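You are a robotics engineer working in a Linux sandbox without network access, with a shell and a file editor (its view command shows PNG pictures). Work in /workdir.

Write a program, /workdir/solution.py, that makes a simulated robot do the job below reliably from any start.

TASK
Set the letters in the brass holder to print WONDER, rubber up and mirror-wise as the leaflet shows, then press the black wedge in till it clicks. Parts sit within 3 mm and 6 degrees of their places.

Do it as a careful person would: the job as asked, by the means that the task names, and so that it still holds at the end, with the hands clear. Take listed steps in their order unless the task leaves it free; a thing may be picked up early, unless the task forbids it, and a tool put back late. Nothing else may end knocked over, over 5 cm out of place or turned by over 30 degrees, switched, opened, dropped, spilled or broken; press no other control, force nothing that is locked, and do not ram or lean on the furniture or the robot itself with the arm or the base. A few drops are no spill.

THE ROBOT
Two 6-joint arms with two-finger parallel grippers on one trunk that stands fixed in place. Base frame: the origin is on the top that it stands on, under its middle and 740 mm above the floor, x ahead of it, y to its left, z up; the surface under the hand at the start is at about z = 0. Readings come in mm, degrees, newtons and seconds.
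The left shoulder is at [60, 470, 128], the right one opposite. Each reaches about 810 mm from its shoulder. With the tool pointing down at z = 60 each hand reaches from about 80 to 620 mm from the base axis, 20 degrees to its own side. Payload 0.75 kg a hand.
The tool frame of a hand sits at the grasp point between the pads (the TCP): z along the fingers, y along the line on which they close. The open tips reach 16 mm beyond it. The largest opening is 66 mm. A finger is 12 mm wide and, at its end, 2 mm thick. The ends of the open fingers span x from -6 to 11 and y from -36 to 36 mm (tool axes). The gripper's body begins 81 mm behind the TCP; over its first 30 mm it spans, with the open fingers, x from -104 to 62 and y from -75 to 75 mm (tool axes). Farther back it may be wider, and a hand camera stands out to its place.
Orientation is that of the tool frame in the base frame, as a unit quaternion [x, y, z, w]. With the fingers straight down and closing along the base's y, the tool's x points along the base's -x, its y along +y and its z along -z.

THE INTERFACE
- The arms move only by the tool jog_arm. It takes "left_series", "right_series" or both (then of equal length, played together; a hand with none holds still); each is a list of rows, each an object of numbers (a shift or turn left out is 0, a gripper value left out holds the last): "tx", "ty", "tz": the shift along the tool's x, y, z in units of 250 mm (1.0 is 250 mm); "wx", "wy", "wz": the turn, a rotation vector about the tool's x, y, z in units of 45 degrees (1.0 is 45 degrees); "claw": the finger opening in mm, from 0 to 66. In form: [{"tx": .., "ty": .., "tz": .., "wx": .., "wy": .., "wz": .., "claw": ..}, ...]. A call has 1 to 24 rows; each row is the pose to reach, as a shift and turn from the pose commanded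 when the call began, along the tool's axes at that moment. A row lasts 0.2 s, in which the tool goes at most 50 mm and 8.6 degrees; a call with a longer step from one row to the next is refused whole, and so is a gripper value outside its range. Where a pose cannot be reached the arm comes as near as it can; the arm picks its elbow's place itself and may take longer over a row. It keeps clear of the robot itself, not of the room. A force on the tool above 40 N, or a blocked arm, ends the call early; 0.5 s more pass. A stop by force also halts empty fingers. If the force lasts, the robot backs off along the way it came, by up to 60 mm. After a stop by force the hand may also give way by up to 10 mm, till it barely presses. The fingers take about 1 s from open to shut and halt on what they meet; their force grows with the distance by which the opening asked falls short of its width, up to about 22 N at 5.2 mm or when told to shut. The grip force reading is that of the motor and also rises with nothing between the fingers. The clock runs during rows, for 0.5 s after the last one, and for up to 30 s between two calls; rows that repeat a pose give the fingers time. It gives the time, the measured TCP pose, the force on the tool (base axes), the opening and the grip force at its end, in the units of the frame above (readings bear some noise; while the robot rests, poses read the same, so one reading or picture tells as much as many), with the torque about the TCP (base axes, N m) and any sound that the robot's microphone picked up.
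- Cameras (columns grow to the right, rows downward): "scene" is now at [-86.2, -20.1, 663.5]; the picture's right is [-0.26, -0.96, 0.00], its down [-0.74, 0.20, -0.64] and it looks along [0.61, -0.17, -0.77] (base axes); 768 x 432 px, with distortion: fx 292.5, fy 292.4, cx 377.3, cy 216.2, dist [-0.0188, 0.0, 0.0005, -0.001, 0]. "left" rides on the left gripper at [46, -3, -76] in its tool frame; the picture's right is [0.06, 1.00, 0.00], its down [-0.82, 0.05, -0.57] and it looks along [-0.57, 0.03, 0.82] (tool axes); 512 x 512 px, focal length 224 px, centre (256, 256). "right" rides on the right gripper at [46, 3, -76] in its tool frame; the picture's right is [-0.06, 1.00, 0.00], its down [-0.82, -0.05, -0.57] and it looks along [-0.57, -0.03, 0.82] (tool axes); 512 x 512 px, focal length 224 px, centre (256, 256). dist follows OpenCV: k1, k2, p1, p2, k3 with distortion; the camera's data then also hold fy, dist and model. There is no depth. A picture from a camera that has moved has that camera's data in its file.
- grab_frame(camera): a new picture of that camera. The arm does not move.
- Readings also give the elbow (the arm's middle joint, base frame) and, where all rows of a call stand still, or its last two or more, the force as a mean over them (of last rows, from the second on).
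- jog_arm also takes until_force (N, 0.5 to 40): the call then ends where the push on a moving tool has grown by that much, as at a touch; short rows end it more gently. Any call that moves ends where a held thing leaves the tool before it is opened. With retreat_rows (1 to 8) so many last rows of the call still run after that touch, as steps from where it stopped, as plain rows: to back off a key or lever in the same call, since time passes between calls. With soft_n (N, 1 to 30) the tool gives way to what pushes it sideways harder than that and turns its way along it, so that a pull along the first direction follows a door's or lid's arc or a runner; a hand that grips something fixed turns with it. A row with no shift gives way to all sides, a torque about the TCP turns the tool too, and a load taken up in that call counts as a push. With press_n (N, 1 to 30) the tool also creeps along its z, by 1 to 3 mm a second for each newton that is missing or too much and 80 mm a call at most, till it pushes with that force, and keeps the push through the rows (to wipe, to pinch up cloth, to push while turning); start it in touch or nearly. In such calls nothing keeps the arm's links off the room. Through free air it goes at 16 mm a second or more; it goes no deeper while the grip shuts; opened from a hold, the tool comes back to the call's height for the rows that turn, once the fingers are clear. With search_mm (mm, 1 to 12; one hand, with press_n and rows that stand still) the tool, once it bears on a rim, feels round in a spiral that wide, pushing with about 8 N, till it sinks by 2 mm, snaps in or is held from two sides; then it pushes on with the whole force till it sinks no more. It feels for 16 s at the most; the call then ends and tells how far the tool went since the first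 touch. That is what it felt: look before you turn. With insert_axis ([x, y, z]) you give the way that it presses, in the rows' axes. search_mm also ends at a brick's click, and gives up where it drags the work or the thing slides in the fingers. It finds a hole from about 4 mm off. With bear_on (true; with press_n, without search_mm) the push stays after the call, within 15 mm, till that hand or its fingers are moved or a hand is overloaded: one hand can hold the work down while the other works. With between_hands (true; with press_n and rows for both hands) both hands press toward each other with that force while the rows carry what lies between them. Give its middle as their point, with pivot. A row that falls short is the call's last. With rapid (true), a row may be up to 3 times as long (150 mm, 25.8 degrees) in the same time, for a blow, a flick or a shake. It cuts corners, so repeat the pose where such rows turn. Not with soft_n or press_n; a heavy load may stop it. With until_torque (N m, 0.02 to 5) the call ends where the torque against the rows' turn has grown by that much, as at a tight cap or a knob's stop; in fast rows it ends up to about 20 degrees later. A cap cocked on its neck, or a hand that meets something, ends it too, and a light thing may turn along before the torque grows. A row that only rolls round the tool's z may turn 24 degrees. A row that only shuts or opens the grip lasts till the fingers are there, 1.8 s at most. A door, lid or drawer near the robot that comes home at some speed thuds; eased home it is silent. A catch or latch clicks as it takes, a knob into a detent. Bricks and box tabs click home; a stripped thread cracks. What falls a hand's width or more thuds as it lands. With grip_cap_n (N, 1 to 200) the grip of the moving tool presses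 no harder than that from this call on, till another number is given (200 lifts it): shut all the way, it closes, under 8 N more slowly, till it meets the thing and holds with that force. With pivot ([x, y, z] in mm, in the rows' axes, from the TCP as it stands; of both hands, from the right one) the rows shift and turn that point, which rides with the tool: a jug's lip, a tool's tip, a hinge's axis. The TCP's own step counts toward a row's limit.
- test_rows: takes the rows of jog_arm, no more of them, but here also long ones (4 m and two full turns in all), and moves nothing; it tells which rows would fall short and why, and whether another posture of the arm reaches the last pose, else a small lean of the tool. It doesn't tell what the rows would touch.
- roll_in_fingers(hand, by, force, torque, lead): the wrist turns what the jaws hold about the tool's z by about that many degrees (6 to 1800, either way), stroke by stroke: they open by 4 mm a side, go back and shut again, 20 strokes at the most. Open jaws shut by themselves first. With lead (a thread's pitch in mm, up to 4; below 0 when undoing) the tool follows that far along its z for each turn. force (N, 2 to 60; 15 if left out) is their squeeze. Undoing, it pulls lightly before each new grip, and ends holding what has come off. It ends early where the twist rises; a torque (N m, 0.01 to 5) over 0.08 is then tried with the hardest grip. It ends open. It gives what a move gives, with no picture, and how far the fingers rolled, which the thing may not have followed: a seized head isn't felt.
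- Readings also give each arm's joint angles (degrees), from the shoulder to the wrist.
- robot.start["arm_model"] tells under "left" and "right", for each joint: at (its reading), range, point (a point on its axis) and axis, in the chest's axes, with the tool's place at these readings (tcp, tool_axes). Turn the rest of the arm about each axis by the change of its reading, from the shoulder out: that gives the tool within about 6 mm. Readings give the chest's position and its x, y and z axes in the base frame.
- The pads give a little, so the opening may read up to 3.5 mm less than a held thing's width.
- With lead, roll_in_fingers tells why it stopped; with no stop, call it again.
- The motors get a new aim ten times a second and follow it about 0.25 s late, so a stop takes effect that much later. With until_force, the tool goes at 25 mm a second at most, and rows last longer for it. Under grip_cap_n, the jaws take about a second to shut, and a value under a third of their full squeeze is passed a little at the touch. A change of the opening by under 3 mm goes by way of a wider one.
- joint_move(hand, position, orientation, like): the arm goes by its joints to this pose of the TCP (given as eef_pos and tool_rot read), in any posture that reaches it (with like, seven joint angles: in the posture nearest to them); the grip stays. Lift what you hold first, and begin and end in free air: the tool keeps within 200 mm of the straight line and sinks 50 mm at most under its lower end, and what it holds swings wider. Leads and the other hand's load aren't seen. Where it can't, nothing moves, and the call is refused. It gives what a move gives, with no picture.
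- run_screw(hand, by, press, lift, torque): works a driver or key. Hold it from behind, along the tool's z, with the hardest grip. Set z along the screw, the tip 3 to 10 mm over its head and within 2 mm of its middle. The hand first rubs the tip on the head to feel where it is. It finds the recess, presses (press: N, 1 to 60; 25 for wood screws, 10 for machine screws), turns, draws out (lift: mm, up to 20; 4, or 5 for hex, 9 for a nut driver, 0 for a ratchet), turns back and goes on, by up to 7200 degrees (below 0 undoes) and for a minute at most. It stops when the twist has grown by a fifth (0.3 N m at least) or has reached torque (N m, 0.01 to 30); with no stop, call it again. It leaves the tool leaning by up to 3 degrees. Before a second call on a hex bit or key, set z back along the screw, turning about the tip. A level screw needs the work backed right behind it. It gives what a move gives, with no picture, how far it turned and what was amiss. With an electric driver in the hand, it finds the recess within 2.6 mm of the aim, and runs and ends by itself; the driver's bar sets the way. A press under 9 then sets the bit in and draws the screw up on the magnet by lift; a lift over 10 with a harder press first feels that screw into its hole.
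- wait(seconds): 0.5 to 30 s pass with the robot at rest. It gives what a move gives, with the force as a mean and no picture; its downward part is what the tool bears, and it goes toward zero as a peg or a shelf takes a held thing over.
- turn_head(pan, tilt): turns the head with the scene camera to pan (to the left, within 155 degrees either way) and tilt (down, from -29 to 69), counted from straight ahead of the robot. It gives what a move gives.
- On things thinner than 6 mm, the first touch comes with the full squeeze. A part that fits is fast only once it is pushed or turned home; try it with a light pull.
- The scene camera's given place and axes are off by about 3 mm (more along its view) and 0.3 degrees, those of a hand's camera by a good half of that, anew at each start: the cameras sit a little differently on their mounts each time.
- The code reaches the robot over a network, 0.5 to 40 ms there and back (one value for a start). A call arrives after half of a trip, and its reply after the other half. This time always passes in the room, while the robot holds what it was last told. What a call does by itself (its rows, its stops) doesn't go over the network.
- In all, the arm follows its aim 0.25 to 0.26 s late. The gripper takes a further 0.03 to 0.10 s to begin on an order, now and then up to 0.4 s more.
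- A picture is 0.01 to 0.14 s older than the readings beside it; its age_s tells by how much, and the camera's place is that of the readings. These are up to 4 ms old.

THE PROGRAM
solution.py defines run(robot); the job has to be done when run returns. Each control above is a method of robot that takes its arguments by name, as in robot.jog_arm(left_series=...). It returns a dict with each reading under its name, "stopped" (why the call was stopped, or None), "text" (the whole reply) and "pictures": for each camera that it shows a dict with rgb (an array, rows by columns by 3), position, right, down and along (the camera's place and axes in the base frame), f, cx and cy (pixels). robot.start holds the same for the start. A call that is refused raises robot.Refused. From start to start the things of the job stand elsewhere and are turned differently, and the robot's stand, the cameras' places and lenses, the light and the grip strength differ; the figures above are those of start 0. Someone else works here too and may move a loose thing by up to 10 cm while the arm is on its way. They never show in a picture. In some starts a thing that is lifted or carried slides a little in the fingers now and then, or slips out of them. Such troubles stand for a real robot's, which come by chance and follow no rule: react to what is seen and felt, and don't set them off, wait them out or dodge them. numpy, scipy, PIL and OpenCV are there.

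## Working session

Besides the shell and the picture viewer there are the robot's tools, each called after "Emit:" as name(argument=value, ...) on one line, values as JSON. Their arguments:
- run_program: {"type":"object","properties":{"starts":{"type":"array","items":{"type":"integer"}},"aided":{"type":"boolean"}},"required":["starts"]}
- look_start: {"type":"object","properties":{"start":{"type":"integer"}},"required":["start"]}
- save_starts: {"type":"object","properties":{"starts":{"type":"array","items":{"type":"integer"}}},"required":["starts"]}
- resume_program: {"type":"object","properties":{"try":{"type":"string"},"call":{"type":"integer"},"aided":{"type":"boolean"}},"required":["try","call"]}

Start 0 reads:
clock: 0.0
left_eef_pos: [288.9, -9.2, 212.6]
left_tool_rot: [0.003, 1.0, 0.008, -0.004]
left_force: [0.6, 1.0, -0.1]
left_ft_torque: [-0.04, 0.0, 0.02]
left_grip_width: 65.9
left_grasp_force: 0.0
left_joint angles: [64.5, 48.6, 0.0, 15.5, 0.0, 116.8, 64.2]
left_elbow: [174.0, 231.0, 282.1]
right_eef_pos: [395.6, -469.7, 205.4]
right_tool_rot: [0.001, 1.0, -0.001, -0.006]
right_force: [-0.1, 0.5, -0.7]
right_ft_torque: [0.01, 0.01, 0.01]
right_grip_width: 65.9
right_grasp_force: 0.1
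right_joint angles: [0.1, -3.8, 0.0, 98.8, -0.1, 85.8, 0.1]
right_elbow: [99.1, -470.1, 431.0]
chest position: [-0.1, -0.2, 128.0]
chest axes: [[1.0, 0.0, 0.0], [0.0, 1.0, 0.0], [0.0, 0.0, 1.0]]
head pan, tilt: [-15.2, 50.5]
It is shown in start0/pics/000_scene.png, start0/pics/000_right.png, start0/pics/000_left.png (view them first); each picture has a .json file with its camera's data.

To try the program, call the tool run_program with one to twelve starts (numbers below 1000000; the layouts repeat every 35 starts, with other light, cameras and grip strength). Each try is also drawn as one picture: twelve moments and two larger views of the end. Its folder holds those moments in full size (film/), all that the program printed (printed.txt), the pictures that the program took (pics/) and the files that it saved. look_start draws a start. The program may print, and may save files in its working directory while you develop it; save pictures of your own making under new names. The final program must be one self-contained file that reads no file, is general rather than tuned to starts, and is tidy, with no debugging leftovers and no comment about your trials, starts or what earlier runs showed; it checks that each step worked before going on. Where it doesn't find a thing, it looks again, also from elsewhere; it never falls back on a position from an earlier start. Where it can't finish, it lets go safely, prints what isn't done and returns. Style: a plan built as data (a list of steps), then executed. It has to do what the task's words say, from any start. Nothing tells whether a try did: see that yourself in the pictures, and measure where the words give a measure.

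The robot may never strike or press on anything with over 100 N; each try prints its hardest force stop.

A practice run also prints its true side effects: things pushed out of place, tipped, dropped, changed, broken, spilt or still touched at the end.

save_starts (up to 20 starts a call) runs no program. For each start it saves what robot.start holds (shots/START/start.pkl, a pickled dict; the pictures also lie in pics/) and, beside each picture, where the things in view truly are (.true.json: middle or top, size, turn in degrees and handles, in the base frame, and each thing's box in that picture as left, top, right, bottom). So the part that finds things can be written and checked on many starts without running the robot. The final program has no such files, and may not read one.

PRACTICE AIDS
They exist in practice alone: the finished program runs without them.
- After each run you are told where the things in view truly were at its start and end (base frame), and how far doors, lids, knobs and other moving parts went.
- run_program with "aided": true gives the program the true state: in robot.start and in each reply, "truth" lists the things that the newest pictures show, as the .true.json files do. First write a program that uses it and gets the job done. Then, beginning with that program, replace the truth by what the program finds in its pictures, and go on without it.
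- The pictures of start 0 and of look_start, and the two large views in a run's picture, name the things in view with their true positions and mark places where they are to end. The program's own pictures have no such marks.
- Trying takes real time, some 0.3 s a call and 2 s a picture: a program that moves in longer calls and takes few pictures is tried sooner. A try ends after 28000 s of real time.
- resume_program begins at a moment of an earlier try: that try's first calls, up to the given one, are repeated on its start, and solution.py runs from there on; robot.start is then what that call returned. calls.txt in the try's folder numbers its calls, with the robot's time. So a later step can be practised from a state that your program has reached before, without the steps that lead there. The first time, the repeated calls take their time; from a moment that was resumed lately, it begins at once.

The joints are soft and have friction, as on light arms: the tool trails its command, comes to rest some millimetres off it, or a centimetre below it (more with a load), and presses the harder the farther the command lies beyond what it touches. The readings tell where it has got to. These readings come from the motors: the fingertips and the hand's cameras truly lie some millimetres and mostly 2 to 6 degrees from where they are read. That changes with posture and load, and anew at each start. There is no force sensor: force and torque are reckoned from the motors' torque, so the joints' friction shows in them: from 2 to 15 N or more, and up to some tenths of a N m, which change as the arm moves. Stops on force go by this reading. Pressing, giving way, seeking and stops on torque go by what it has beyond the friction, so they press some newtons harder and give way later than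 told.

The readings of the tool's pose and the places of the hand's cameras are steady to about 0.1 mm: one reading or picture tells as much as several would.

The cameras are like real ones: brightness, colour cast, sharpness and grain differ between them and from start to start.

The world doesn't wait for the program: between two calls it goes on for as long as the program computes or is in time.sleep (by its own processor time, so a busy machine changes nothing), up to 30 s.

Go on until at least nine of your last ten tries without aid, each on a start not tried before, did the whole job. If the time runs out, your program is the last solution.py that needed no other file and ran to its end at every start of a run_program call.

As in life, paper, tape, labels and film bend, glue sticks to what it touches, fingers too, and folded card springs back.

```bash
cd /workdir; ls -laR . | head -50; cat start0/pics/*.json; nproc; free -g; python3 -c "import cv2, scipy, numpy; print(cv2.__version__, scipy.__version__, numpy.__version__)"
```

```text
.:
total 16
drwxr-xr-x  4 agent agent 4096 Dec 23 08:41 .
drwxr-xr-x 22 root  root  4096 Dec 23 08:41 ..
drwxr-xr-x  2 agent agent 4096 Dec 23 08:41 pics
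drwxr-xr-x  3 agent agent 4096 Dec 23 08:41 start0

./pics:
total 8
drwxr-xr-x 2 agent agent 4096 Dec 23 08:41 .
drwxr-xr-x 4 agent agent 4096 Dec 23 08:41 ..

./start0:
total 12
drwxr-xr-x 3 agent agent 4096 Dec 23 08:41 .
drwxr-xr-x 4 agent agent 4096 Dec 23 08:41 ..
drwxr-xr-x 2 agent agent 4096 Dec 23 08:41 pics

./start0/pics:
total 1088
drwxr-xr-x 2 agent agent   4096 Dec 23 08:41 .
drwxr-xr-x 3 agent agent   4096 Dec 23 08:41 ..
-rw-r--r-- 1 agent agent    192 Jan  1  1970 000_left.json
-rw-r--r-- 1 agent agent 300213 Jan  1  1970 000_left.png
-rw-r--r-- 1 agent agent    198 Jan  1  1970 000_right.json
-rw-r--r-- 1 agent agent 340990 Jan  1  1970 000_right.png
-rw-r--r-- 1 agent agent    268 Jan  1  1970 000_scene.json
-rw-r--r-- 1 agent agent 445280 Jan  1  1970 000_scene.png
{"position": [243.6, -13.0, 288.5], "right": [-0.0552, 0.9984, 0.0166], "down": [0.8212, 0.036, 0.5695], "along": [0.568, 0.045, -0.8219], "f": 224.1, "cx": 256.0, "cy": 256.0, "age_s": 0.076}{"position": [350.7, -465.9, 281.5], "right": [0.0603, 0.9982, -0.0025], "down": [0.8243, -0.0484, 0.5641], "along": [0.5629, -0.0361, -0.8257], "f": 224.1, "cx": 256.0, "cy": 256.0, "age_s": 0.098}{"position": [-86.2, -20.1, 663.5], "right": [-0.263, -0.9648, 0.0], "down": [-0.7445, 0.203, -0.636], "along": [0.6136, -0.1673, -0.7717], "f": 292.5, "cx": 377.3, "cy": 216.2, "fy": 292.4, "dist": [-0.0188, 0.0, 0.0005, -0.001, 0], "model": "radial", "age_s": 0.077}2
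               total        used        free      shared  buff/cache   available
Mem:               3           0           3           0           0           3
Swap:              0           0           0
4.12.0 1.16.1 2.3.5
```

View /workdir/start0/pics/000_scene.png

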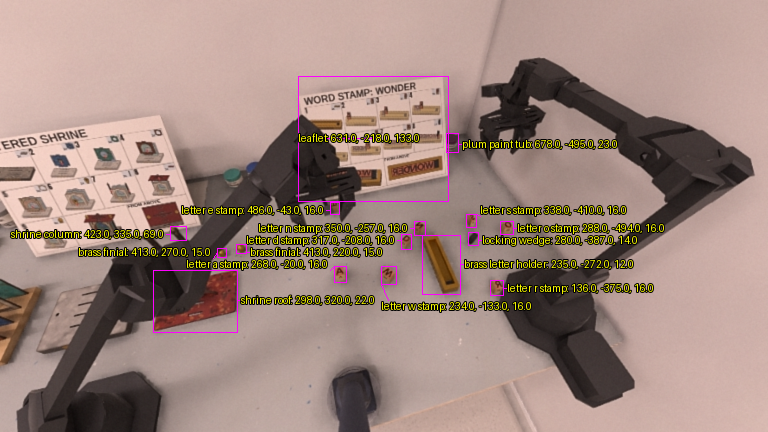

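View /workdir/start0/pics/000_left.png

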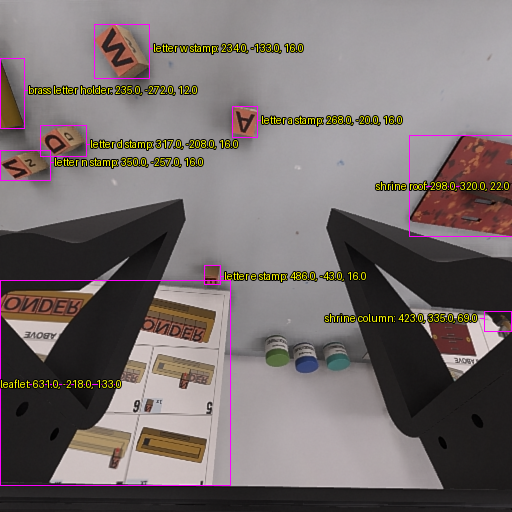

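View /workdir/start0/pics/000_right.png

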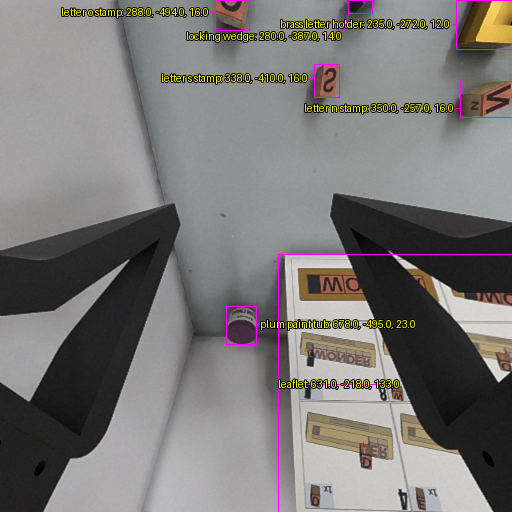

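Emit:
save_starts(starts=[0,1,2,3,4,5,6,7,8,9,10,11,12,13,14,15,16,17,18,19])

```text
shots/0: start.pkl, pics/000_scene.true.json, pics/000_right.true.json, pics/000_left.true.json
shots/1: start.pkl, pics/000_scene.true.json, pics/000_right.true.json, pics/000_left.true.json
shots/2: start.pkl, pics/000_scene.true.json, pics/000_right.true.json, pics/000_left.true.json
shots/3: start.pkl, pics/000_scene.true.json, pics/000_right.true.json, pics/000_left.true.json
shots/4: start.pkl, pics/000_scene.true.json, pics/000_right.true.json, pics/000_left.true.json
shots/5: start.pkl, pics/000_scene.true.json, pics/000_right.true.json, pics/000_left.true.json
shots/6: start.pkl, pics/000_scene.true.json, pics/000_right.true.json, pics/000_left.true.json
shots/7: start.pkl, pics/000_scene.true.json, pics/000_right.true.json, pics/000_left.true.json
shots/8: start.pkl, pics/000_scene.true.json, pics/000_right.true.json, pics/000_left.true.json
shots/9: start.pkl, pics/000_scene.true.json, pics/000_right.true.json, pics/000_left.true.json
shots/10: start.pkl, pics/000_scene.true.json, pics/000_right.true.json, pics/000_left.true.json
shots/11: start.pkl, pics/000_scene.true.json, pics/000_right.true.json, pics/000_left.true.json
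shots/12: start.pkl, pics/000_scene.true.json, pics/000_right.true.json, pics/000_left.true.json
shots/13: start.pkl, pics/000_scene.true.json, pics/000_right.true.json, pics/000_left.true.json
shots/14: start.pkl, pics/000_scene.true.json, pics/000_right.true.json, pics/000_left.true.json
shots/15: start.pkl, pics/000_scene.true.json, pics/000_right.true.json, pics/000_left.true.json
shots/16: start.pkl, pics/000_scene.true.json, pics/000_right.true.json, pics/000_left.true.json
shots/17: start.pkl, pics/000_scene.true.json, pics/000_right.true.json, pics/000_left.true.json
shots/18: start.pkl, pics/000_scene.true.json, pics/000_right.true.json, pics/000_left.true.json
shots/19: start.pkl, pics/000_scene.true.json, pics/000_right.true.json, pics/000_left.true.json
```

Emit:
look_start(start=1)

```text
clock: 0.0
left_eef_pos: [395.7, 470.0, 256.5]
left_tool_rot: [0.003, 1.0, 0.002, -0.008]
left_force: [0.0, -0.4, -0.3]
left_ft_torque: [-0.01, 0.01, 0.01]
left_grip_width: 66.0
left_grasp_force: 0.0
left_joint angles: [0.1, -3.7, 0.0, 88.9, -0.2, 95.7, -0.2]
left_elbow: [100.1, 470.0, 430.9]
right_eef_pos: [248.1, -375.5, 264.0]
right_tool_rot: [-0.001, 1.0, -0.003, -0.005]
right_force: [0.6, -0.3, 0.0]
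right_ft_torque: [0.03, -0.02, 0.02]
right_grip_width: 66.0
right_grasp_force: 0.0
right_joint angles: [26.7, -27.2, 0.0, 109.2, 0.0, 98.7, 26.6]
right_elbow: [-15.1, -508.2, 422.0]
chest position: [-0.1, 0.1, 128.0]
chest axes: [[1.0, 0.0004, 0.0], [-0.0004, 1.0, 0.0], [0.0, 0.0, 1.0]]
head pan, tilt: [-2.2, 50.0]
pictures: runs/002_start1/pics/000_scene.png, runs/002_start1/pics/000_right.png, runs/002_start1/pics/000_left.png
```

Emit:
save_starts(starts=[20,21,22,23,24,25,26,27,28,29,30,31,32,33,34])

```text
shots/20: start.pkl, pics/000_scene.true.json, pics/000_right.true.json, pics/000_left.true.json
shots/21: start.pkl, pics/000_scene.true.json, pics/000_right.true.json, pics/000_left.true.json
shots/22: start.pkl, pics/000_scene.true.json, pics/000_right.true.json, pics/000_left.true.json
shots/23: start.pkl, pics/000_scene.true.json, pics/000_right.true.json, pics/000_left.true.json
shots/24: start.pkl, pics/000_scene.true.json, pics/000_right.true.json, pics/000_left.true.json
shots/25: start.pkl, pics/000_scene.true.json, pics/000_right.true.json, pics/000_left.true.json
shots/26: start.pkl, pics/000_scene.true.json, pics/000_right.true.json, pics/000_left.true.json
shots/27: start.pkl, pics/000_scene.true.json, pics/000_right.true.json, pics/000_left.true.json
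shots/28: start.pkl, pics/000_scene.true.json, pics/000_right.true.json, pics/000_left.true.json
shots/29: start.pkl, pics/000_scene.true.json, pics/000_right.true.json, pics/000_left.true.json
shots/30: start.pkl, pics/000_scene.true.json, pics/000_right.true.json, pics/000_left.true.json
shots/31: start.pkl, pics/000_scene.true.json, pics/000_right.true.json, pics/000_left.true.json
shots/32: start.pkl, pics/000_scene.true.json, pics/000_right.true.json, pics/000_left.true.json
shots/33: start.pkl, pics/000_scene.true.json, pics/000_right.true.json, pics/000_left.true.json
shots/34: start.pkl, pics/000_scene.true.json, pics/000_right.true.json, pics/000_left.true.json
```

```bash
cd /workdir; ls shots/0 shots/0/pics; cat shots/0/pics/000_scene.true.json; echo; python3 -c "
import pickle
d=pickle.load(open('shots/0/start.pkl','rb'))
for k,v in d.items():
    if k=='pictures':
        for c,p in v.items():
            print(c,{a:(b if a!='rgb' else b.shape) for a,b in p.items()})
    else: print(k,repr(v))
"
```

```text
shots/0:
pics
start.pkl

shots/0/pics:
000_left.json
000_left.png
000_left.true.json
000_right.json
000_right.png
000_right.true.json
000_scene.json
000_scene.png
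000_scene.true.json
{"time_s": 0.0, "things": [{"name": "brass letter holder", "centre": [235.0, -272.0, 12.0], "size": [154.0, 39.0, 23.0], "yaw": 178.0, "tilt": 0, "foot_top_z": [0.0, 23.0], "box": [422, 235, 460, 294]}, {"name": "letter r stamp", "centre": [136.0, -375.0, 16.0], "size": [16.0, 22.0, 31.0], "yaw": -94.0, "tilt": 0, "foot_top_z": [0.0, 31.0], "box": [490, 280, 503, 295]}, {"name": "letter e stamp", "centre": [486.0, -43.0, 16.0], "size": [15.0, 22.0, 31.0], "yaw": -175.0, "tilt": 0, "foot_top_z": [0.0, 31.0], "box": [330, 202, 339, 214]}, {"name": "letter d stamp", "centre": [317.0, -208.0, 16.0], "size": [18.0, 22.0, 31.0], "yaw": 33.0, "tilt": 0, "foot_top_z": [0.0, 31.0], "box": [401, 234, 411, 249]}, {"name": "letter n stamp", "centre": [350.0, -257.0, 16.0], "size": [20.0, 22.0, 31.0], "yaw": 27.0, "tilt": 0, "foot_top_z": [0.0, 31.0], "box": [414, 221, 425, 235]}, {"name": "letter o stamp", "centre": [288.0, -494.0, 16.0], "size": [22.0, 22.0, 31.0], "yaw": -105.0, "tilt": 0, "foot_top_z": [0.0, 31.0], "box": [500, 221, 513, 234]}, {"name": "letter w stamp", "centre": [234.0, -133.0, 16.0], "size": [27.0, 22.0, 31.0], "yaw": 35.0, "tilt": 0, "foot_top_z": [0.0, 31.0], "box": [381, 266, 396, 284]}, {"name": "locking wedge", "centre": [280.0, -387.0, 14.0], "size": [14.0, 22.0, 28.0], "yaw": -150.0, "tilt": 0, "foot_top_z": [0.0, 28.0], "box": [468, 232, 478, 245]}, {"name": "letter a stamp", "centre": [268.0, -20.0, 16.0], "size": [23.0, 22.0, 31.0], "yaw": -90.0, "tilt": 0, "foot_top_z": [0.0, 31.0], "box": [334, 266, 346, 282]}, {"name": "letter s stamp", "centre": [338.0, -410.0, 16.0], "size": [14.0, 22.0, 31.0], "yaw": -90.0, "tilt": 0, "foot_top_z": [0.0, 31.0], "box": [466, 214, 476, 227]}, {"name": "brass finial", "centre": [413.0, 220.0, 15.0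], "size": [20.0, 20.0, 29.0], "yaw": -90.0, "tilt": 0, "foot_top_z": [0.0, 29.0], "box": [236, 244, 246, 253]}, {"name": "plum paint tub", "centre": [678.0, -495.0, 23.0], "size": [50.0, 50.0, 46.0], "yaw": -105.0, "tilt": 0, "foot_top_z": [0.0, 46.0], "box": [446, 133, 458, 152]}, {"name": "leaflet", "centre": [631.0, -218.0, 133.0], "size": [420.0, 193.0, 265.0], "yaw": -89.0, "tilt": 0, "foot_top_z": [0.0, 265.0], "box": [298, 76, 448, 201]}, {"name": "brass finial", "centre": [413.0, 270.0, 15.0], "size": [20.0, 20.0, 29.0], "yaw": -90.0, "tilt": 0, "foot_top_z": [0.0, 29.0], "box": [217, 248, 226, 257]}, {"name": "shrine roof", "centre": [298.0, 320.0, 22.0], "size": [176.0, 112.0, 44.0], "yaw": -90.0, "tilt": 0, "foot_top_z": [0.0, 44.0], "box": [153, 270, 237, 332]}, {"name": "shrine column", "centre": [423.0, 335.0, 69.0], "size": [18.0, 18.0, 126.0], "yaw": -90.0, "tilt": 0, "foot_top_z": [6.0, 132.0], "box": [170, 226, 186, 240]}]}
stopped None
text 'clock: 0.0\nleft_eef_pos: [288.9, -9.2, 212.6]\nleft_tool_rot: [0.003, 1.0, 0.008, -0.004]\nleft_force: [0.6, 1.0, -0.1]\nleft_ft_torque: [-0.04, 0.0, 0.02]\nleft_grip_width: 65.9\nleft_grasp_force: 0.0\nleft_joint angles: [64.5, 48.6, 0.0, 15.5, 0.0, 116.8, 64.2]\nleft_elbow: [174.0, 231.0, 282.1]\nright_eef_pos: [395.6, -469.7, 205.4]\nright_tool_rot: [0.001, 1.0, -0.001, -0.006]\nright_force: [-0.1, 0.5, -0.7]\nright_ft_torque: [0.01, 0.01, 0.01]\nright_grip_width: 65.9\nright_grasp_force: 0.1\nright_joint angles: [0.1, -3.8, 0.0, 98.8, -0.1, 85.8, 0.1]\nright_elbow: [99.1, -470.1, 431.0]\nchest position: [-0.1, -0.2, 128.0]\nchest axes: [[1.0, 0.0, 0.0], [0.0, 1.0, 0.0], [0.0, 0.0, 1.0]]\nhead pan, tilt: [-15.2, 50.5]'
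clock 0.0
left_eef_pos [288.9, -9.2, 212.6]
left_tool_rot [0.003, 1.0, 0.008, -0.004]
left_force [0.6, 1.0, -0.1]
left_ft_torque [-0.04, 0.0, 0.02]
left_grip_width 65.9
left_grasp_force 0.0
left_joint angles [64.5, 48.6, 0.0, 15.5, 0.0, 116.8, 64.2]
left_elbow [174.0, 231.0, 282.1]
right_eef_pos [395.6, -469.7, 205.4]
right_tool_rot [0.001, 1.0, -0.001, -0.006]
right_force [-0.1, 0.5, -0.7]
right_ft_torque [0.01, 0.01, 0.01]
right_grip_width 65.9
right_grasp_force 0.1
right_joint angles [0.1, -3.8, 0.0, 98.8, -0.1, 85.8, 0.1]
right_elbow [99.1, -470.1, 431.0]
chest position [-0.1, -0.2, 128.0]
chest axes [[1.0, 0.0, 0.0], [0.0, 1.0, 0.0], [0.0, 0.0, 1.0]]
head pan, tilt [-15.2, 50.5]
scene {'position': array([-86.2, -20.1, 663.5]), 'right': array([-0.263 , -0.9648,  0.    ]), 'down': array([-0.7445,  0.203 , -0.636 ]), 'along': array([ 0.6136, -0.1673, -0.7717]), 'f': 292.5, 'cx': 377.3, 'cy': 216.2, 'fy': 292.4, 'dist': array([-0.0188,  0.    ,  0.0005, -0.001 ,  0.    ]), 'model': 'radial', 'age_s': 0.077, 'rgb': (432, 768, 3)}
right {'position': array([ 350.7, -465.9,  281.5]), 'right': array([ 0.0603,  0.9982, -0.0025]), 'down': array([ 0.8243, -0.0484,  0.5641]), 'along': array([ 0.5629, -0.0361, -0.8257]), 'f': 224.1, 'cx': 256.0, 'cy': 256.0, 'age_s': 0.098, 'rgb': (512, 512, 3)}
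left {'position': array([243.6, -13. , 288.5]), 'right': array([-0.0552,  0.9984,  0.0166]), 'down': array([0.8212, 0.036 , 0.5695]), 'along': array([ 0.568 ,  0.045 , -0.8219]), 'f': 224.1, 'cx': 256.0, 'cy': 256.0, 'age_s': 0.076, 'rgb': (512, 512, 3)}
arm_model {'left': {'at': [64.48, 48.62, 0.0, 15.54, 0.03, 116.83, 64.17], 'range': [[-175.0, 175.0], [-104.0, 70.0], [0.0, 0.0], [2.0, 178.0], [-175.0, 175.0], [-105.0, 126.0], [-175.0, 175.0]], 'point': [[60.0, 470.0, -48.0], [60.0, 470.0, 0.0], [60.0, 470.0, 0.0], [173.9, 231.3, 153.7], [251.5, 68.9, 240.8], [290.3, -12.3, 284.4], [289.5, -10.7, 179.7]], 'axis': [[0.0, 0.0, -1.0], [0.9024, 0.4309, 0.0], [0.0, 0.0, 0.0], [0.9024, 0.4309, 0.0], [-0.3878, 0.8122, -0.4358], [0.9025, 0.4306, -0.0005], [0.0079, -0.0154, 0.9999]], 'slides': [False, False, False, False, False, False, False], 'tcp': [288.8, -9.2, 84.7], 'tool_axes': [[-1.0, 0.0048, 0.0072], [0.0049, 0.9999, 0.0154], [-0.0072, 0.0154, -0.9999]]}, 'right': {'at': [0.13, -3.81, 0.0, 98.81, -0.13, 85.79, 0.15], 'range': [[-175.0, 175.0], [-104.0, 70.0], [0.0, 0.0], [2.0, 178.0], [-175.0, 175.0], [-105.0, 126.0], [-175.0, 175.0]], 'point': [[60.0, -470.0, -48.0], [60.0, -470.0, 0.0], [60.0, -470.0, 0.0], [99.5, -469.9, 303.3], [298.7, -469.4, 285.9], [398.3, -469.2, 277.2], [396.9, -469.5, 172.5]], 'axis': [[0.0, 0.0, 1.0], [-0.0023, 1.0, 0.0], [0.0, 0.0, 0.0], [-0.0023, 1.0, 0.0], [0.9962, 0.0023, -0.0871], [-0.0025, 1.0, -0.0023], [-0.0138, -0.0023, -0.9999]], 'slides': [False, False, False, False, False, False, False], 'tcp': [395.7, -469.7, 77.5], 'tool_axes': [[-0.9999, 0.0009, 0.013], [0.0009, 1.0, -0.0023], [-0.013, -0.0023, -0.9999]]}}
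```

View /workdir/runs/002_start1/pics/000_scene.png

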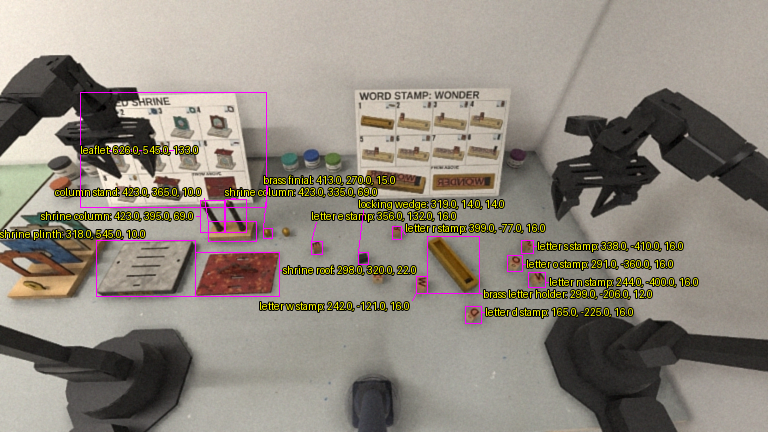

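View /workdir/runs/002_start1/pics/000_right.png

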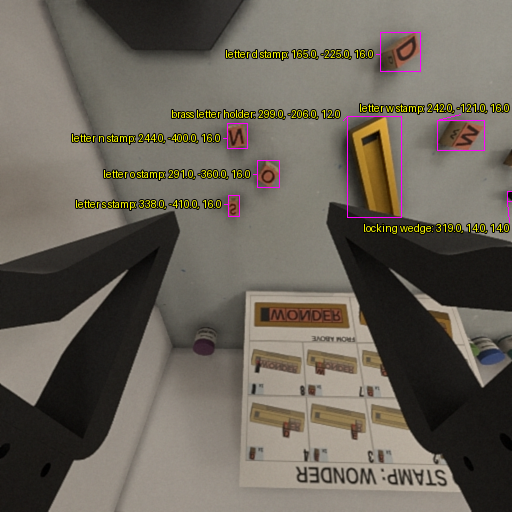

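```bash
cd /workdir; cat > tab.py <<'E'
import json,pickle,glob
import numpy as np
def truth(s):
    T={}
    for c in ['scene','left','right']:
        try: d=json.load(open(f'shots/{s}/pics/000_{c}.true.json'))
        except Exception: continue
        for t in d['things']:
            T.setdefault(t['name'],t)
    return T
if __name__=='__main__':
  for s in range(35):
    T=truth(s)
    d=pickle.load(open(f'shots/{s}/start.pkl','rb'))
    out=[]
    for n in ['brass letter holder']+[f'letter {c} stamp' for c in 'wonderas']+['locking wedge']:
        t=T.get(n)
        k='H' if 'holder' in n else ('K' if 'wedge' in n else n[7].upper())
        out.append(f"{k}({t['centre'][0]:.0f},{t['centre'][1]:.0f},{t['yaw']:.0f}{',T%d'%t['tilt'] if t['tilt'] else ''})" if t else f'{k}(-)')
    print(s,' '.join(out))
    print('    L',d['left_eef_pos'],'R',d['right_eef_pos'],d['head pan, tilt'],d['pictures']['scene']['position'], d['pictures']['scene']['f'], d['pictures']['left']['f'])
E
python3 tab.py; python3 -c "
from tab import *
import collections
N=collections.defaultdict(set)
for s in range(35):
    for n,t in truth(s).items(): N[n].add((tuple(t['size']),tuple(t['foot_top_z'])))
for n in N: print(n,N[n])
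"
```

```text
0 H(235,-272,178) W(234,-133,35) O(288,-494,-105) N(350,-257,27) D(317,-208,33) E(486,-43,-175) R(136,-375,-94) A(268,-20,-90) S(338,-410,-90) K(280,-387,-150)
    L [288.9, -9.2, 212.6] R [395.6, -469.7, 205.4] [-15.2, 50.5] [-86.2 -20.1 663.5] 292.5 224.1
1 H(299,-206,-153) W(242,-121,170) O(291,-360,-122) N(244,-400,-80) D(165,-225,-144) E(356,132,19) R(399,-77,-17) A(-) S(338,-410,-90) K(319,14,15)
    L [395.7, 470.0, 256.5] R [248.1, -375.5, 264.0] [-2.2, 50.0] [-83.1  -2.9 664.1] 303.7 224.1
2 H(298,-189,-82) W(93,-111,70) O(345,-60,-23) N(265,-359,-176) D(396,-93,-177) E(448,-74,-31) R(424,-357,88) A(-) S(338,-410,-90) K(181,-51,-1)
    L [396.4, 469.9, 258.6] R [343.0, -427.2, 264.6] [-13.9, 54.1] [-89.1 -17.5 658.7] 372.2 224.1
3 H(265,-253,-111) W(431,-65,173) O(301,-129,-125) N(463,-214,-39) D(385,-69,125) E(408,-151,-3) R(373,-453,107) A(-) S(338,-410,-90) K(363,-238,48)
    L [395.0, 469.9, 203.1] R [314.8, -350.2, 321.5] [-20.2, 60.1] [-97.4 -23.1 651.5] 303.6 224.1
4 H(253,-241,169) W(323,42,-32) O(343,-109,58) N(318,-334,27) D(407,-78,22) E(444,-234,-78) R(452,-135,-163) A(-) S(338,-410,-90) K(430,-308,-169)
    L [396.4, 470.0, 262.9] R [274.7, -359.3, 268.0] [-16.7, 53.9] [-89.8 -21.1 659.1] 295.8 224.1
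5 H(223,115,-83) W(424,-9,-138) O(137,-186,55) N(196,-427,129) D(337,-178,-19) E(298,-27,71) R(434,-168,-56) A(218,-20,-90) S(288,-410,-90) K(306,-84,-116)
    L [345.1, 67.7, 213.2] R [367.4, -197.3, 214.5] [-12.1, 60.9] [-95.8 -13.8 650.5] 286.5 224.1
6 H(197,-231,-4) W(351,-115,156) O(414,-158,-70) N(305,-218,131) D(290,-136,-93) E(399,-200,141) R(190,-409,79) A(-) S(-) K(352,-217,78)
    L [395.1, 469.7, 203.0] R [290.9, -379.6, 338.5] [-13.4, 58.2] [-93.3 -15.9 653.7] 349.2 224.1
7 H(278,67,-1) W(181,-74,51) O(257,-139,133) N(262,-10,-118) D(307,-140,-80) E(24,-203,109) R(280,-288,171) A(168,-20,-90) S(238,-410,-90) K(348,-133,-179)
    L [335.1, 109.2, 214.0] R [355.2, -219.5, 214.8] [-38.5, 65.3] [-112.8  -37.6  645.6] 287.3 224.1
8 H(128,-22,67) W(488,-286,16) O(413,-249,-110) N(251,-268,-120) D(472,-131,-135) E(429,-356,146) R(277,-191,106) A(-) S(338,-460,-90) K(452,29,165)
    L [395.4, 469.2, 203.2] R [333.6, -389.0, 310.7] [-17.7, 53.2] [-89.6 -22.4 659.9] 303.5 224.1
9 H(180,-325,47) W(398,-100,53) O(432,-224,146) N(265,-177,107) D(344,-91,21) E(316,-311,-169) R(274,-261,-104) A(268,-70,-90) S(338,-460,-90) K(299,-512,108)
    L [288.4, -0.5, 212.9] R [292.6, -410.1, 321.5] [-26.5, 57.9] [-98.2 -30.8 654.1] 348.7 224.1
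10 H(197,-296,-56) W(338,80,175) O(190,-174,-100) N(288,-231,49) D(282,-9,-163) E(327,-137,-35) R(320,-320,-26) A(-) S(288,-410,-90) K(259,-119,59)
    L [396.8, 469.6, 277.1] R [314.7, -420.9, 282.5] [-23.5, 52.1] [-91.2 -29.9 661.3] 301.7 224.1
11 H(294,-161,76) W(461,56,167) O(387,-109,36) N(402,-326,-77) D(158,-191,-91) E(307,-276,33) R(431,-183,-101) A(268,-20,-90) S(338,-410,-90) K(384,73,36)
    L [288.0, 4.2, 212.8] R [366.1, -466.1, 252.0] [-3.9, 54.1] [-87.2  -5.  658.7] 313.0 224.1
12 H(369,-83,-10) W(379,35,-88) O(249,-199,-173) N(436,-303,98) D(353,-6,3) E(168,-256,56) R(428,-255,160) A(268,-20,-90) S(338,-410,-90) K(264,-437,143)
    L [351.0, 34.4, 212.7] R [321.6, -266.8, 287.2] [-36.9, 64.0] [-110.5  -37.2  647.1] 290.6 224.1
13 H(336,12,79) W(212,-206,-47) O(418,-296,26) N(306,-136,-100) D(439,-233,-145) E(470,-127,92) R(412,-32,178) A(268,-20,-90) S(338,-410,-90) K(216,1,-100)
    L [344.2, 75.8, 248.7] R [296.5, -191.5, 267.7] [-15.8, 55.8] [-91.4 -19.5 656.7] 320.2 224.1
14 H(252,-298,1) W(332,-134,-168) O(333,-230,-38) N(398,-336,109) D(122,-28,58) E(125,-97,147) R(138,-238,-11) A(-) S(288,-460,-90) K(261,-131,-47)
    L [396.6, 470.0, 286.7] R [306.8, -472.5, 292.7] [-2.8, 53.7] [-86.6  -3.6 659.3] 316.7 224.1
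15 H(263,127,-28) W(219,-111,94) O(322,-194,18) N(160,-176,-64) D(304,-81,21) E(166,-48,112) R(268,-350,-171) A(218,-20,-90) S(288,-410,-90) K(317,-284,-125)
    L [339.0, 97.2, 249.9] R [358.5, -212.3, 214.8] [-8.1, 61.6] [-95.8  -9.2 649.8] 325.7 224.1
16 H(242,-265,0) W(284,-63,4) O(407,-252,118) N(81,-348,-13) D(195,-371,116) E(401,-6,67) R(248,-124,-14) A(-) S(288,-410,-90) K(419,-56,-174)
    L [396.4, 469.6, 276.4] R [297.6, -462.6, 282.1] [-25.9, 64.8] [-105.2  -26.7  646.3] 323.2 224.1
17 H(281,-120,1) W(221,-47,13) O(203,-178,-167) N(416,-304,-128) D(395,-153,-70) E(473,-170,161) R(169,-328,180) A(268,-20,-90) S(338,-410,-90) K(378,23,143)
    L [287.7, 6.0, 213.2] R [332.6, -400.2, 320.0] [-29.1, 54.6] [-96.6 -35.3 658.2] 331.9 224.1
18 H(229,-312,49) W(382,-78,163) O(341,-330,37) N(321,-109,-84) D(248,-208,-144) E(383,-166,-100) R(344,-374,166) A(-) S(338,-460,-90) K(179,-419,-35)
    L [395.8, 469.4, 203.8] R [395.1, -470.6, 203.1] [-38.1, 60.3] [-107.8  -40.9  651.3] 356.6 224.1
19 H(401,-328,80) W(387,20,-164) O(296,-125,111) N(426,-121,-52) D(234,-107,15) E(435,-61,31) R(207,-259,3) A(268,-20,-90) S(338,-410,-90) K(395,-479,-34)
    L [288.3, -3.6, 212.6] R [292.4, -299.4, 316.3] [-24.3, 64.0] [-103.6  -25.5  647. ] 304.0 224.1
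20 H(398,-228,116) W(201,86,-76) O(230,-137,-1) N(89,-169,145) D(238,127,89) E(326,-16,-86) R(57,-279,70) A(218,-20,-90) S(288,-410,-90) K(241,41,-176)
    L [287.9, 14.2, 212.6] R [294.0, -297.2, 320.7] [1.4, 68.3] [-103.5    1.4  642.7] 374.1 224.1
21 H(462,-23,95) W(438,-175,-113) O(345,-501,-31) N(152,-208,-143) D(398,39,-89) E(490,-301,-116) R(264,-278,-94) A(268,-20,-90) S(338,-410,-90) K(96,-47,91)
    L [350.3, 42.6, 212.7] R [359.8, -334.1, 281.5] [-34.6, 53.9] [-99.6 -41.5 659. ] 345.2 224.1
22 H(327,-219,-131) W(179,-139,156) O(268,-567,58) N(423,-245,122) D(454,-76,-147) E(268,22,-124) R(385,-371,-71) A(268,-70,-90) S(338,-460,-90) K(449,-318,127)
    L [288.9, -8.7, 212.9] R [290.0, -301.6, 341.1] [-21.2, 55.4] [-93.2 -25.9 657.1] 334.3 224.1
23 H(233,89,-44) W(453,-63,71) O(329,-327,143) N(216,-463,67) D(344,99,33) E(375,14,122) R(370,-195,79) A(268,-20,-90) S(338,-410,-90) K(328,-210,51)
    L [339.6, 94.2, 242.8] R [291.4, -199.9, 291.6] [-21.4, 54.3] [-92.1 -26.6 658.5] 356.5 224.1
24 H(362,-172,-90) W(235,-185,108) O(325,-356,13) N(421,-294,-26) D(334,10,80) E(239,-119,40) R(318,-301,162) A(-) S(288,-460,-90) K(307,-170,-32)
    L [395.9, 470.7, 231.8] R [292.5, -421.1, 236.9] [-28.2, 55.0] [-96.5 -34.1 657.7] 289.5 224.1
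25 H(378,-199,-160) W(234,91,140) O(259,-219,20) N(392,-296,-131) D(197,-63,163) E(152,-240,43) R(410,-481,171) A(-) S(338,-410,-90) K(221,-439,151)
    L [395.6, 469.6, 203.5] R [327.7, -452.3, 318.8] [-21.7, 56.4] [-94.3 -26.2 655.9] 370.1 224.1
26 H(415,-166,2) W(320,-231,-180) O(204,-66,117) N(269,-69,-172) D(367,-95,74) E(173,62,-83) R(464,-244,65) A(268,-20,-90) S(338,-410,-90) K(233,-233,-52)
    L [288.8, -7.3, 213.0] R [327.2, -308.1, 273.0] [0.8, 51.4] [-84.3   1.  662.3] 321.4 224.1
27 H(420,-406,-120) W(266,44,-47) O(271,-84,119) N(218,-360,5) D(323,-259,117) E(248,-153,-12) R(366,-300,-12) A(-) S(-) K(209,-486,-69)
    L [395.2, 470.5, 203.1] R [290.2, -301.9, 334.9] [-18.6, 57.8] [-94.4 -22.  654.3] 322.7 224.1
28 H(256,-251,92) W(119,-218,51) O(370,-316,-14) N(67,-270,-79) D(176,-122,19) E(247,42,-160) R(180,-507,-127) A(-) S(238,-460,-90) K(331,-197,-165)
    L [395.8, 470.6, 203.1] R [395.5, -471.2, 203.4] [-40.4, 64.8] [-113.6  -39.4  646.2] 282.8 224.1
29 H(429,42,-170) W(299,-109,-36) O(176,-142,-9) N(291,-207,0) D(174,5,-126) E(442,-213,-67) R(377,-221,-131) A(268,-20,-90) S(338,-410,-90) K(364,-284,-15)
    L [340.6, 91.5, 247.4] R [336.6, -247.5, 260.9] [-14.4, 62.5] [-98.2 -15.9 648.7] 288.0 224.1
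30 H(284,-306,-2) W(322,-160,143) O(208,-361,-165) N(309,-45,111) D(268,82,15) E(392,87,75) R(235,-175,180) A(268,-20,-90) S(338,-410,-90) K(273,-107,156)
    L [288.0, -8.1, 212.8] R [349.1, -436.2, 264.7] [-19.4, 68.6] [-107.   -18.6  642.3] 306.3 224.1
31 H(88,-231,-128) W(372,-60,67) O(363,-288,5) N(280,-346,64) D(205,-238,123) E(138,-119,-51) R(344,-112,-125) A(-) S(238,-410,-90) K(70,-354,115)
    L [395.2, 469.5, 203.0] R [395.4, -469.7, 203.7] [-46.1, 54.7] [-109.8  -52.1  658. ] 288.7 224.1
32 H(301,-274,59) W(190,-6,-47) O(357,-54,-113) N(413,-351,-166) D(420,-241,-111) E(423,10,-110) R(289,-397,57) A(-) S(338,-410,-90) K(140,-178,58)
    L [395.9, 469.7, 236.4] R [348.4, -479.5, 242.5] [-5.6, 52.5] [-85.8  -7.3 660.8] 312.9 224.1
33 H(193,-155,82) W(305,-164,-142) O(287,-343,169) N(392,-27,160) D(321,12,-91) E(471,-200,-156) R(228,-408,-95) A(-) S(-) K(393,-312,145)
    L [395.2, 470.8, 203.5] R [306.9, -284.7, 345.2] [-8.8, 64.4] [-99.3  -9.5 646.6] 298.1 224.1
34 H(222,-190,38) W(426,-61,168) O(221,-497,178) N(382,-276,-59) D(460,-180,161) E(477,34,87) R(425,-220,-94) A(268,-20,-90) S(338,-410,-90) K(349,-169,-28)
    L [288.5, 2.8, 212.8] R [309.5, -281.2, 292.6] [-18.7, 63.3] [-100.6  -20.1  647.9] 292.6 224.1
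brass letter holder {((154.0, 39.0, 23.0), (0.0, 23.0))}
letter r stamp {((16.0, 22.0, 31.0), (0.0, 31.0))}
letter e stamp {((15.0, 22.0, 31.0), (0.0, 31.0))}
letter d stamp {((18.0, 22.0, 31.0), (0.0, 31.0))}
letter n stamp {((20.0, 22.0, 31.0), (0.0, 31.0))}
letter o stamp {((22.0, 22.0, 31.0), (0.0, 31.0))}
letter w stamp {((27.0, 22.0, 31.0), (0.0, 31.0))}
locking wedge {((14.0, 22.0, 28.0), (0.0, 28.0))}
letter a stamp {((23.0, 22.0, 31.0), (0.0, 31.0))}
letter s stamp {((14.0, 22.0, 31.0), (0.0, 31.0))}
brass finial {((20.0, 20.0, 29.0), (0.0, 29.0))}
plum paint tub {((50.0, 50.0, 46.0), (0.0, 46.0))}
leaflet {((420.0, 193.0, 265.0), (0.0, 265.0))}
shrine roof {((176.0, 112.0, 44.0), (0.0, 44.0))}
shrine column {((18.0, 18.0, 126.0), (6.0, 132.0))}
shrine plinth {((176.0, 140.0, 20.0), (0.0, 20.0))}
column stand {((110.0, 50.0, 19.0), (0.0, 19.0))}
moss paint tub {((50.0, 50.0, 46.0), (0.0, 46.0))}
```

```bash
cd /workdir; mkdir -p my; python3 -c "
import pickle,cv2,numpy as np
ims=[]
for s in [0,5,8,21,27,31]:
    d=pickle.load(open(f'shots/{s}/start.pkl','rb'))
    ims.append(d['pictures']['scene']['rgb'])
im=np.vstack([np.hstack(ims[i:i+2]) for i in range(0,6,2)])
cv2.imwrite('my/a.png',im[...,::-1])
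d=pickle.load(open(f'shots/1/start.pkl','rb'))
im=d['pictures']['right']['rgb'][280:500,235:480][::-1,::-1]
cv2.imwrite('my/b.png',cv2.resize(im[...,::-1],None,fx=5,fy=5,interpolation=cv2.INTER_CUBIC))
"
```

```text
(no output)
```

View /workdir/my/a.png

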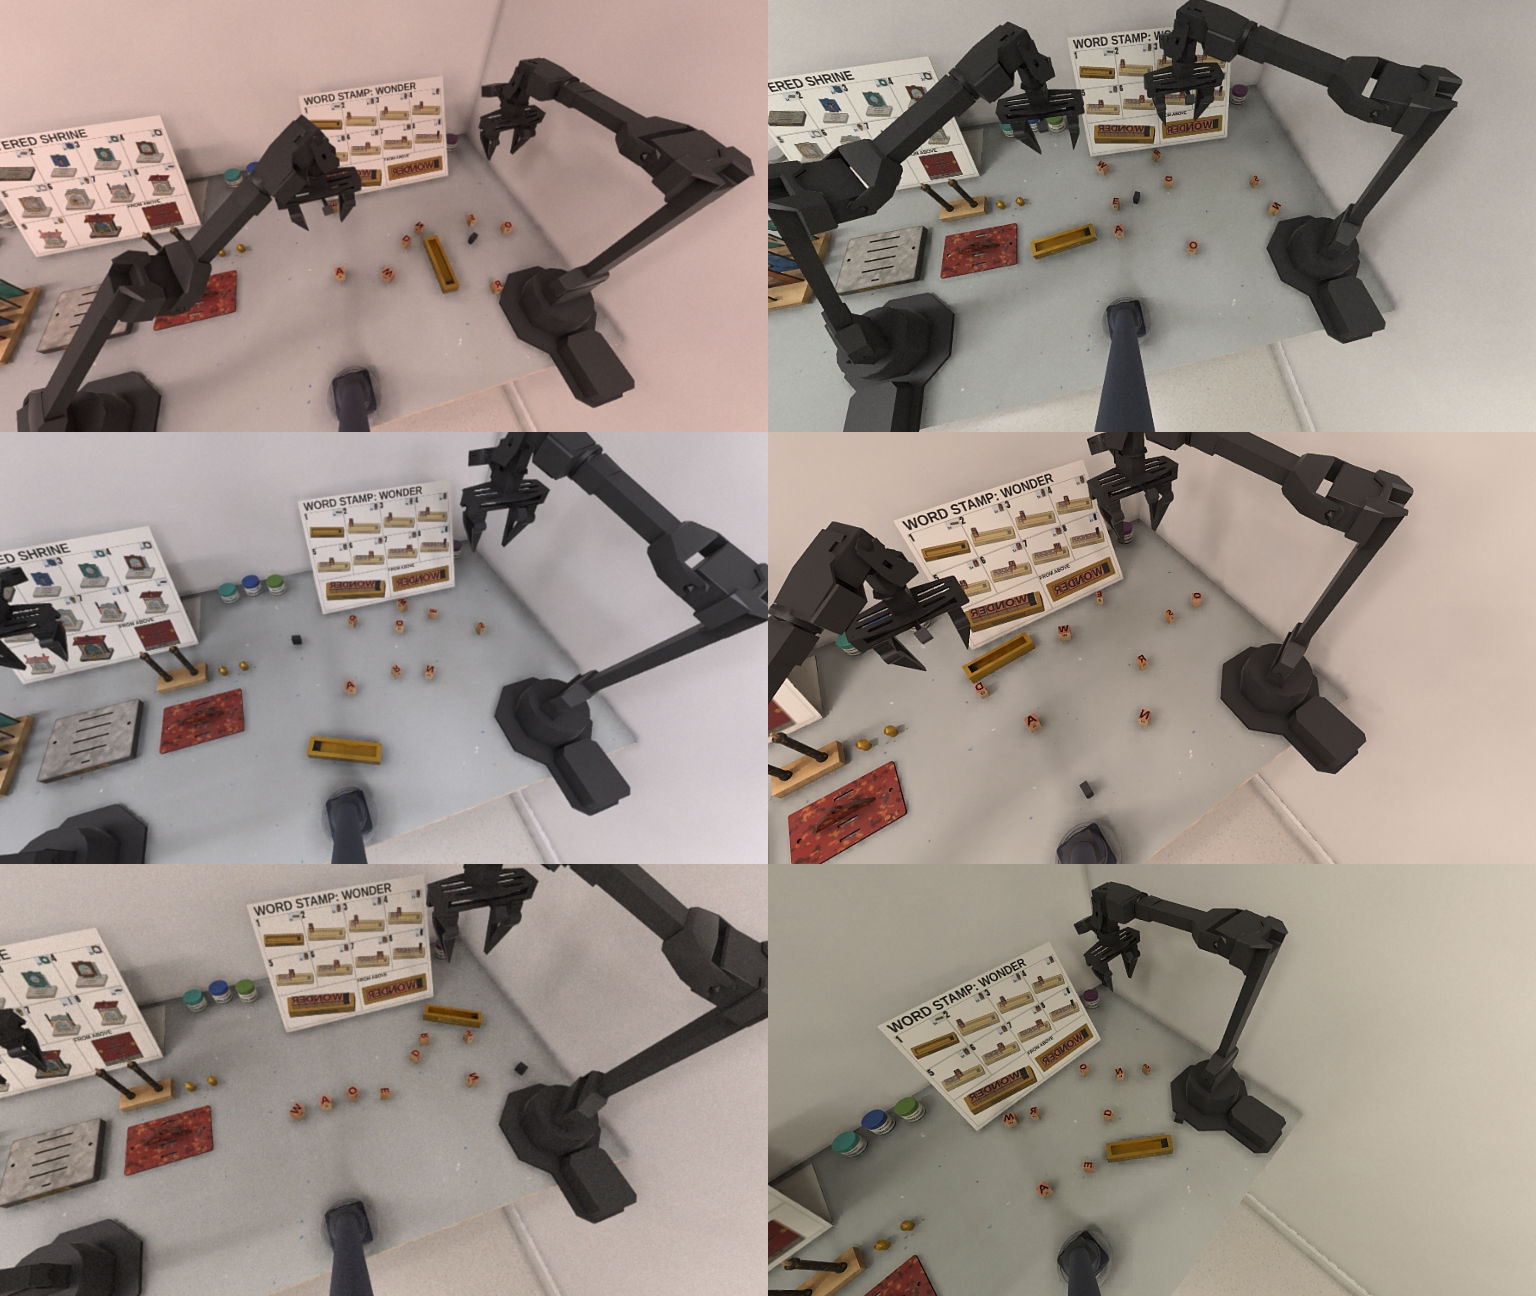

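View /workdir/my/b.png

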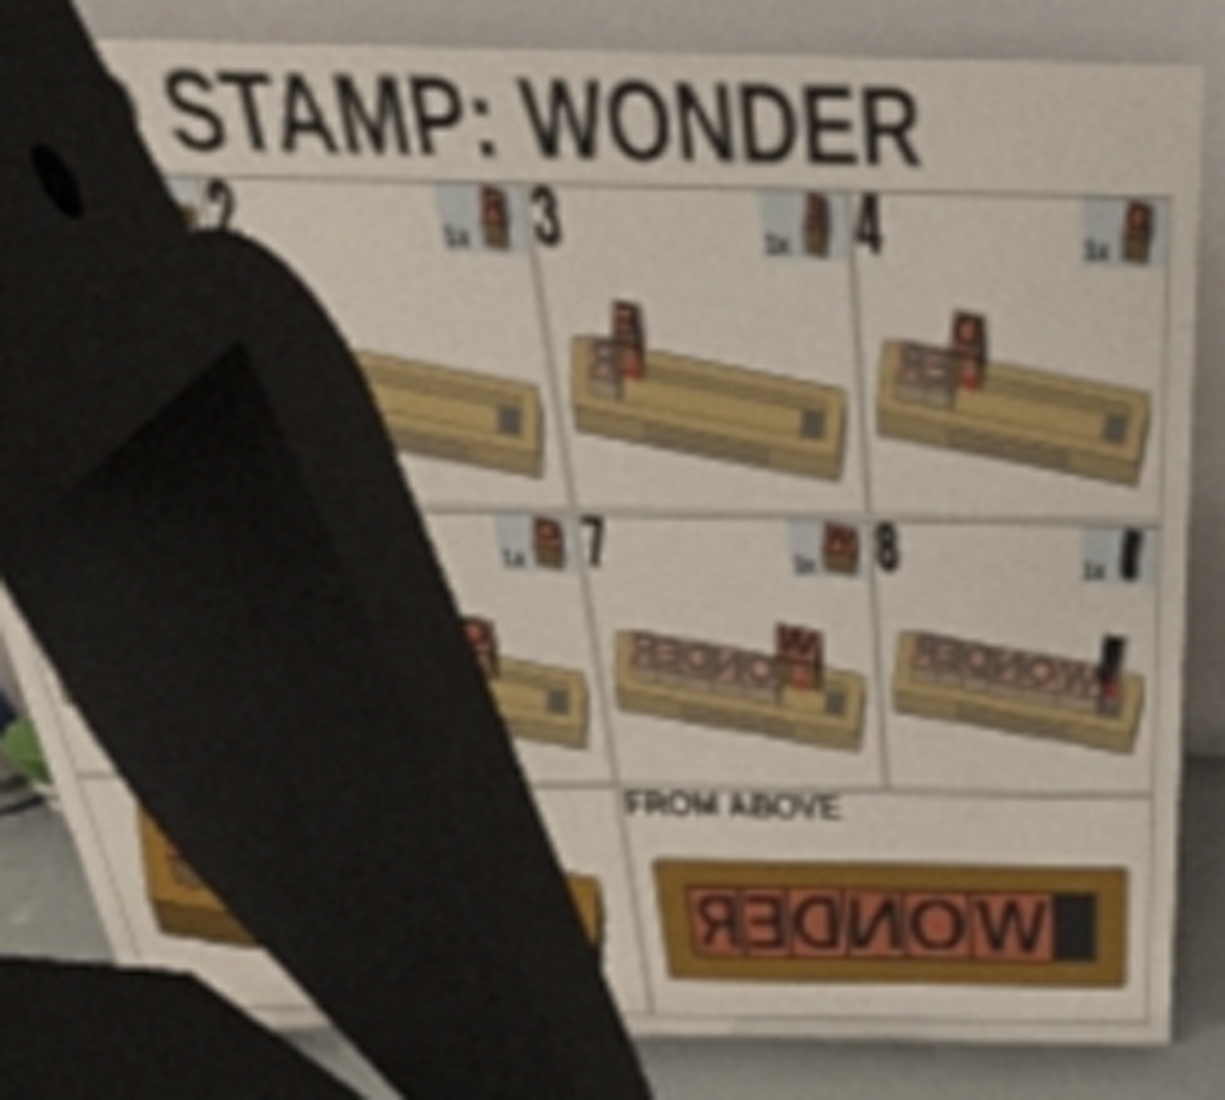

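```bash
cd /workdir; cat > solution.py <<'E'
import numpy as np, pickle, os, sys, time
from scipy.spatial.transform import Rotation as Rot

def down(yaw, pitch=0):
    # yaw: direction the camera looks toward (deg)
    R0=np.array([[-1,0,0],[0,1,0],[0,0,-1.]])
    return Rot.from_euler('z',yaw,degrees=True).as_matrix()@R0@Rot.from_euler('y',pitch,degrees=True).as_matrix()

def run(robot):
    print(os.getcwd(), os.listdir('.'), sys.path, os.path.exists('/workdir/tab.py'))
    s=robot.start
    print(s.keys()); print(s.get('truth'))
    h='right'
    P=np.array(s[h+'_eef_pos']); R=Rot.from_quat(s[h+'_tool_rot']).as_matrix()
    log=[]
    def go(p,Rn,claw=None,hold=1):
        nonlocal P,R
        d=R.T@(np.array(p)-P); w=Rot.from_matrix(R.T@Rn).as_rotvec(degrees=True)
        n=int(max(np.linalg.norm(d)/30,np.linalg.norm(w)/8,1))+1
        rows=[]
        for i in list(range(1,n+1))+[n]*hold:
            f=i/n
            r=dict(tx=d[0]*f/250,ty=d[1]*f/250,tz=d[2]*f/250,wx=w[0]*f/45,wy=w[1]*f/45,wz=w[2]*f/45)
            if claw is not None: r['claw']=claw
            rows.append({k:float(v) for k,v in r.items()})
        t=time.time()
        r=robot.jog_arm(**{h+'_series':rows})
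        P=np.array(p,float);R=Rn
        Rm=Rot.from_quat(r[h+'_tool_rot']).as_matrix()
        print('cmd',P,'err',np.round(np.array(r[h+'_eef_pos'])-P,1),np.round(Rot.from_matrix(Rm@R.T).as_rotvec(degrees=True),2),r[h+'_force'],r['stopped'],list(r.get('pictures',{})),round(time.time()-t,2),r['clock'])
        return r
    def snap(tag):
        t=time.time()
        r=robot.grab_frame(camera=h)
        print('snap',tag,round(time.time()-t,2))
        log.append((tag,P,R,r))
        return r
    r=go([420,-230,200],down(0)); print(r['text']); print(r.keys())
    r=snap('leaf'); print(r['text']); print(r.keys())
    go([450,-230,130],down(0,-20)); snap('leaf2')
    go([400,-230,130],down(0,0))
    go([260,-272,100],down(0,0)); snap('holder')
    go([260,-272,60],down(0,0)); snap('holder2')
    go([200,-272,50],down(0,0)); snap('holder3')
    go([235,-272,60],down(90,0)); snap('holder4')
    go([235,-272,90],down(90,30)); snap('holder5')
    go([234,-133,70],down(35,0)); snap('w')
    go([234,-133,55],down(125,0)); snap('w2')
    go([280,-387,70],down(30,0)); 
    go([280,-387,50],down(30,0)); snap('k')
    go([280,-387,50],down(-60,0)); snap('k2')
    go([288,-494,55],down(-15,0)); snap('o')
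    go([288,-494,55],down(75,0)); snap('o2')
    go([288,-494,55],down(165,0)); snap('o3')
    pickle.dump(log,open('log.pkl','wb'))
E
```

```text
(no output)
```

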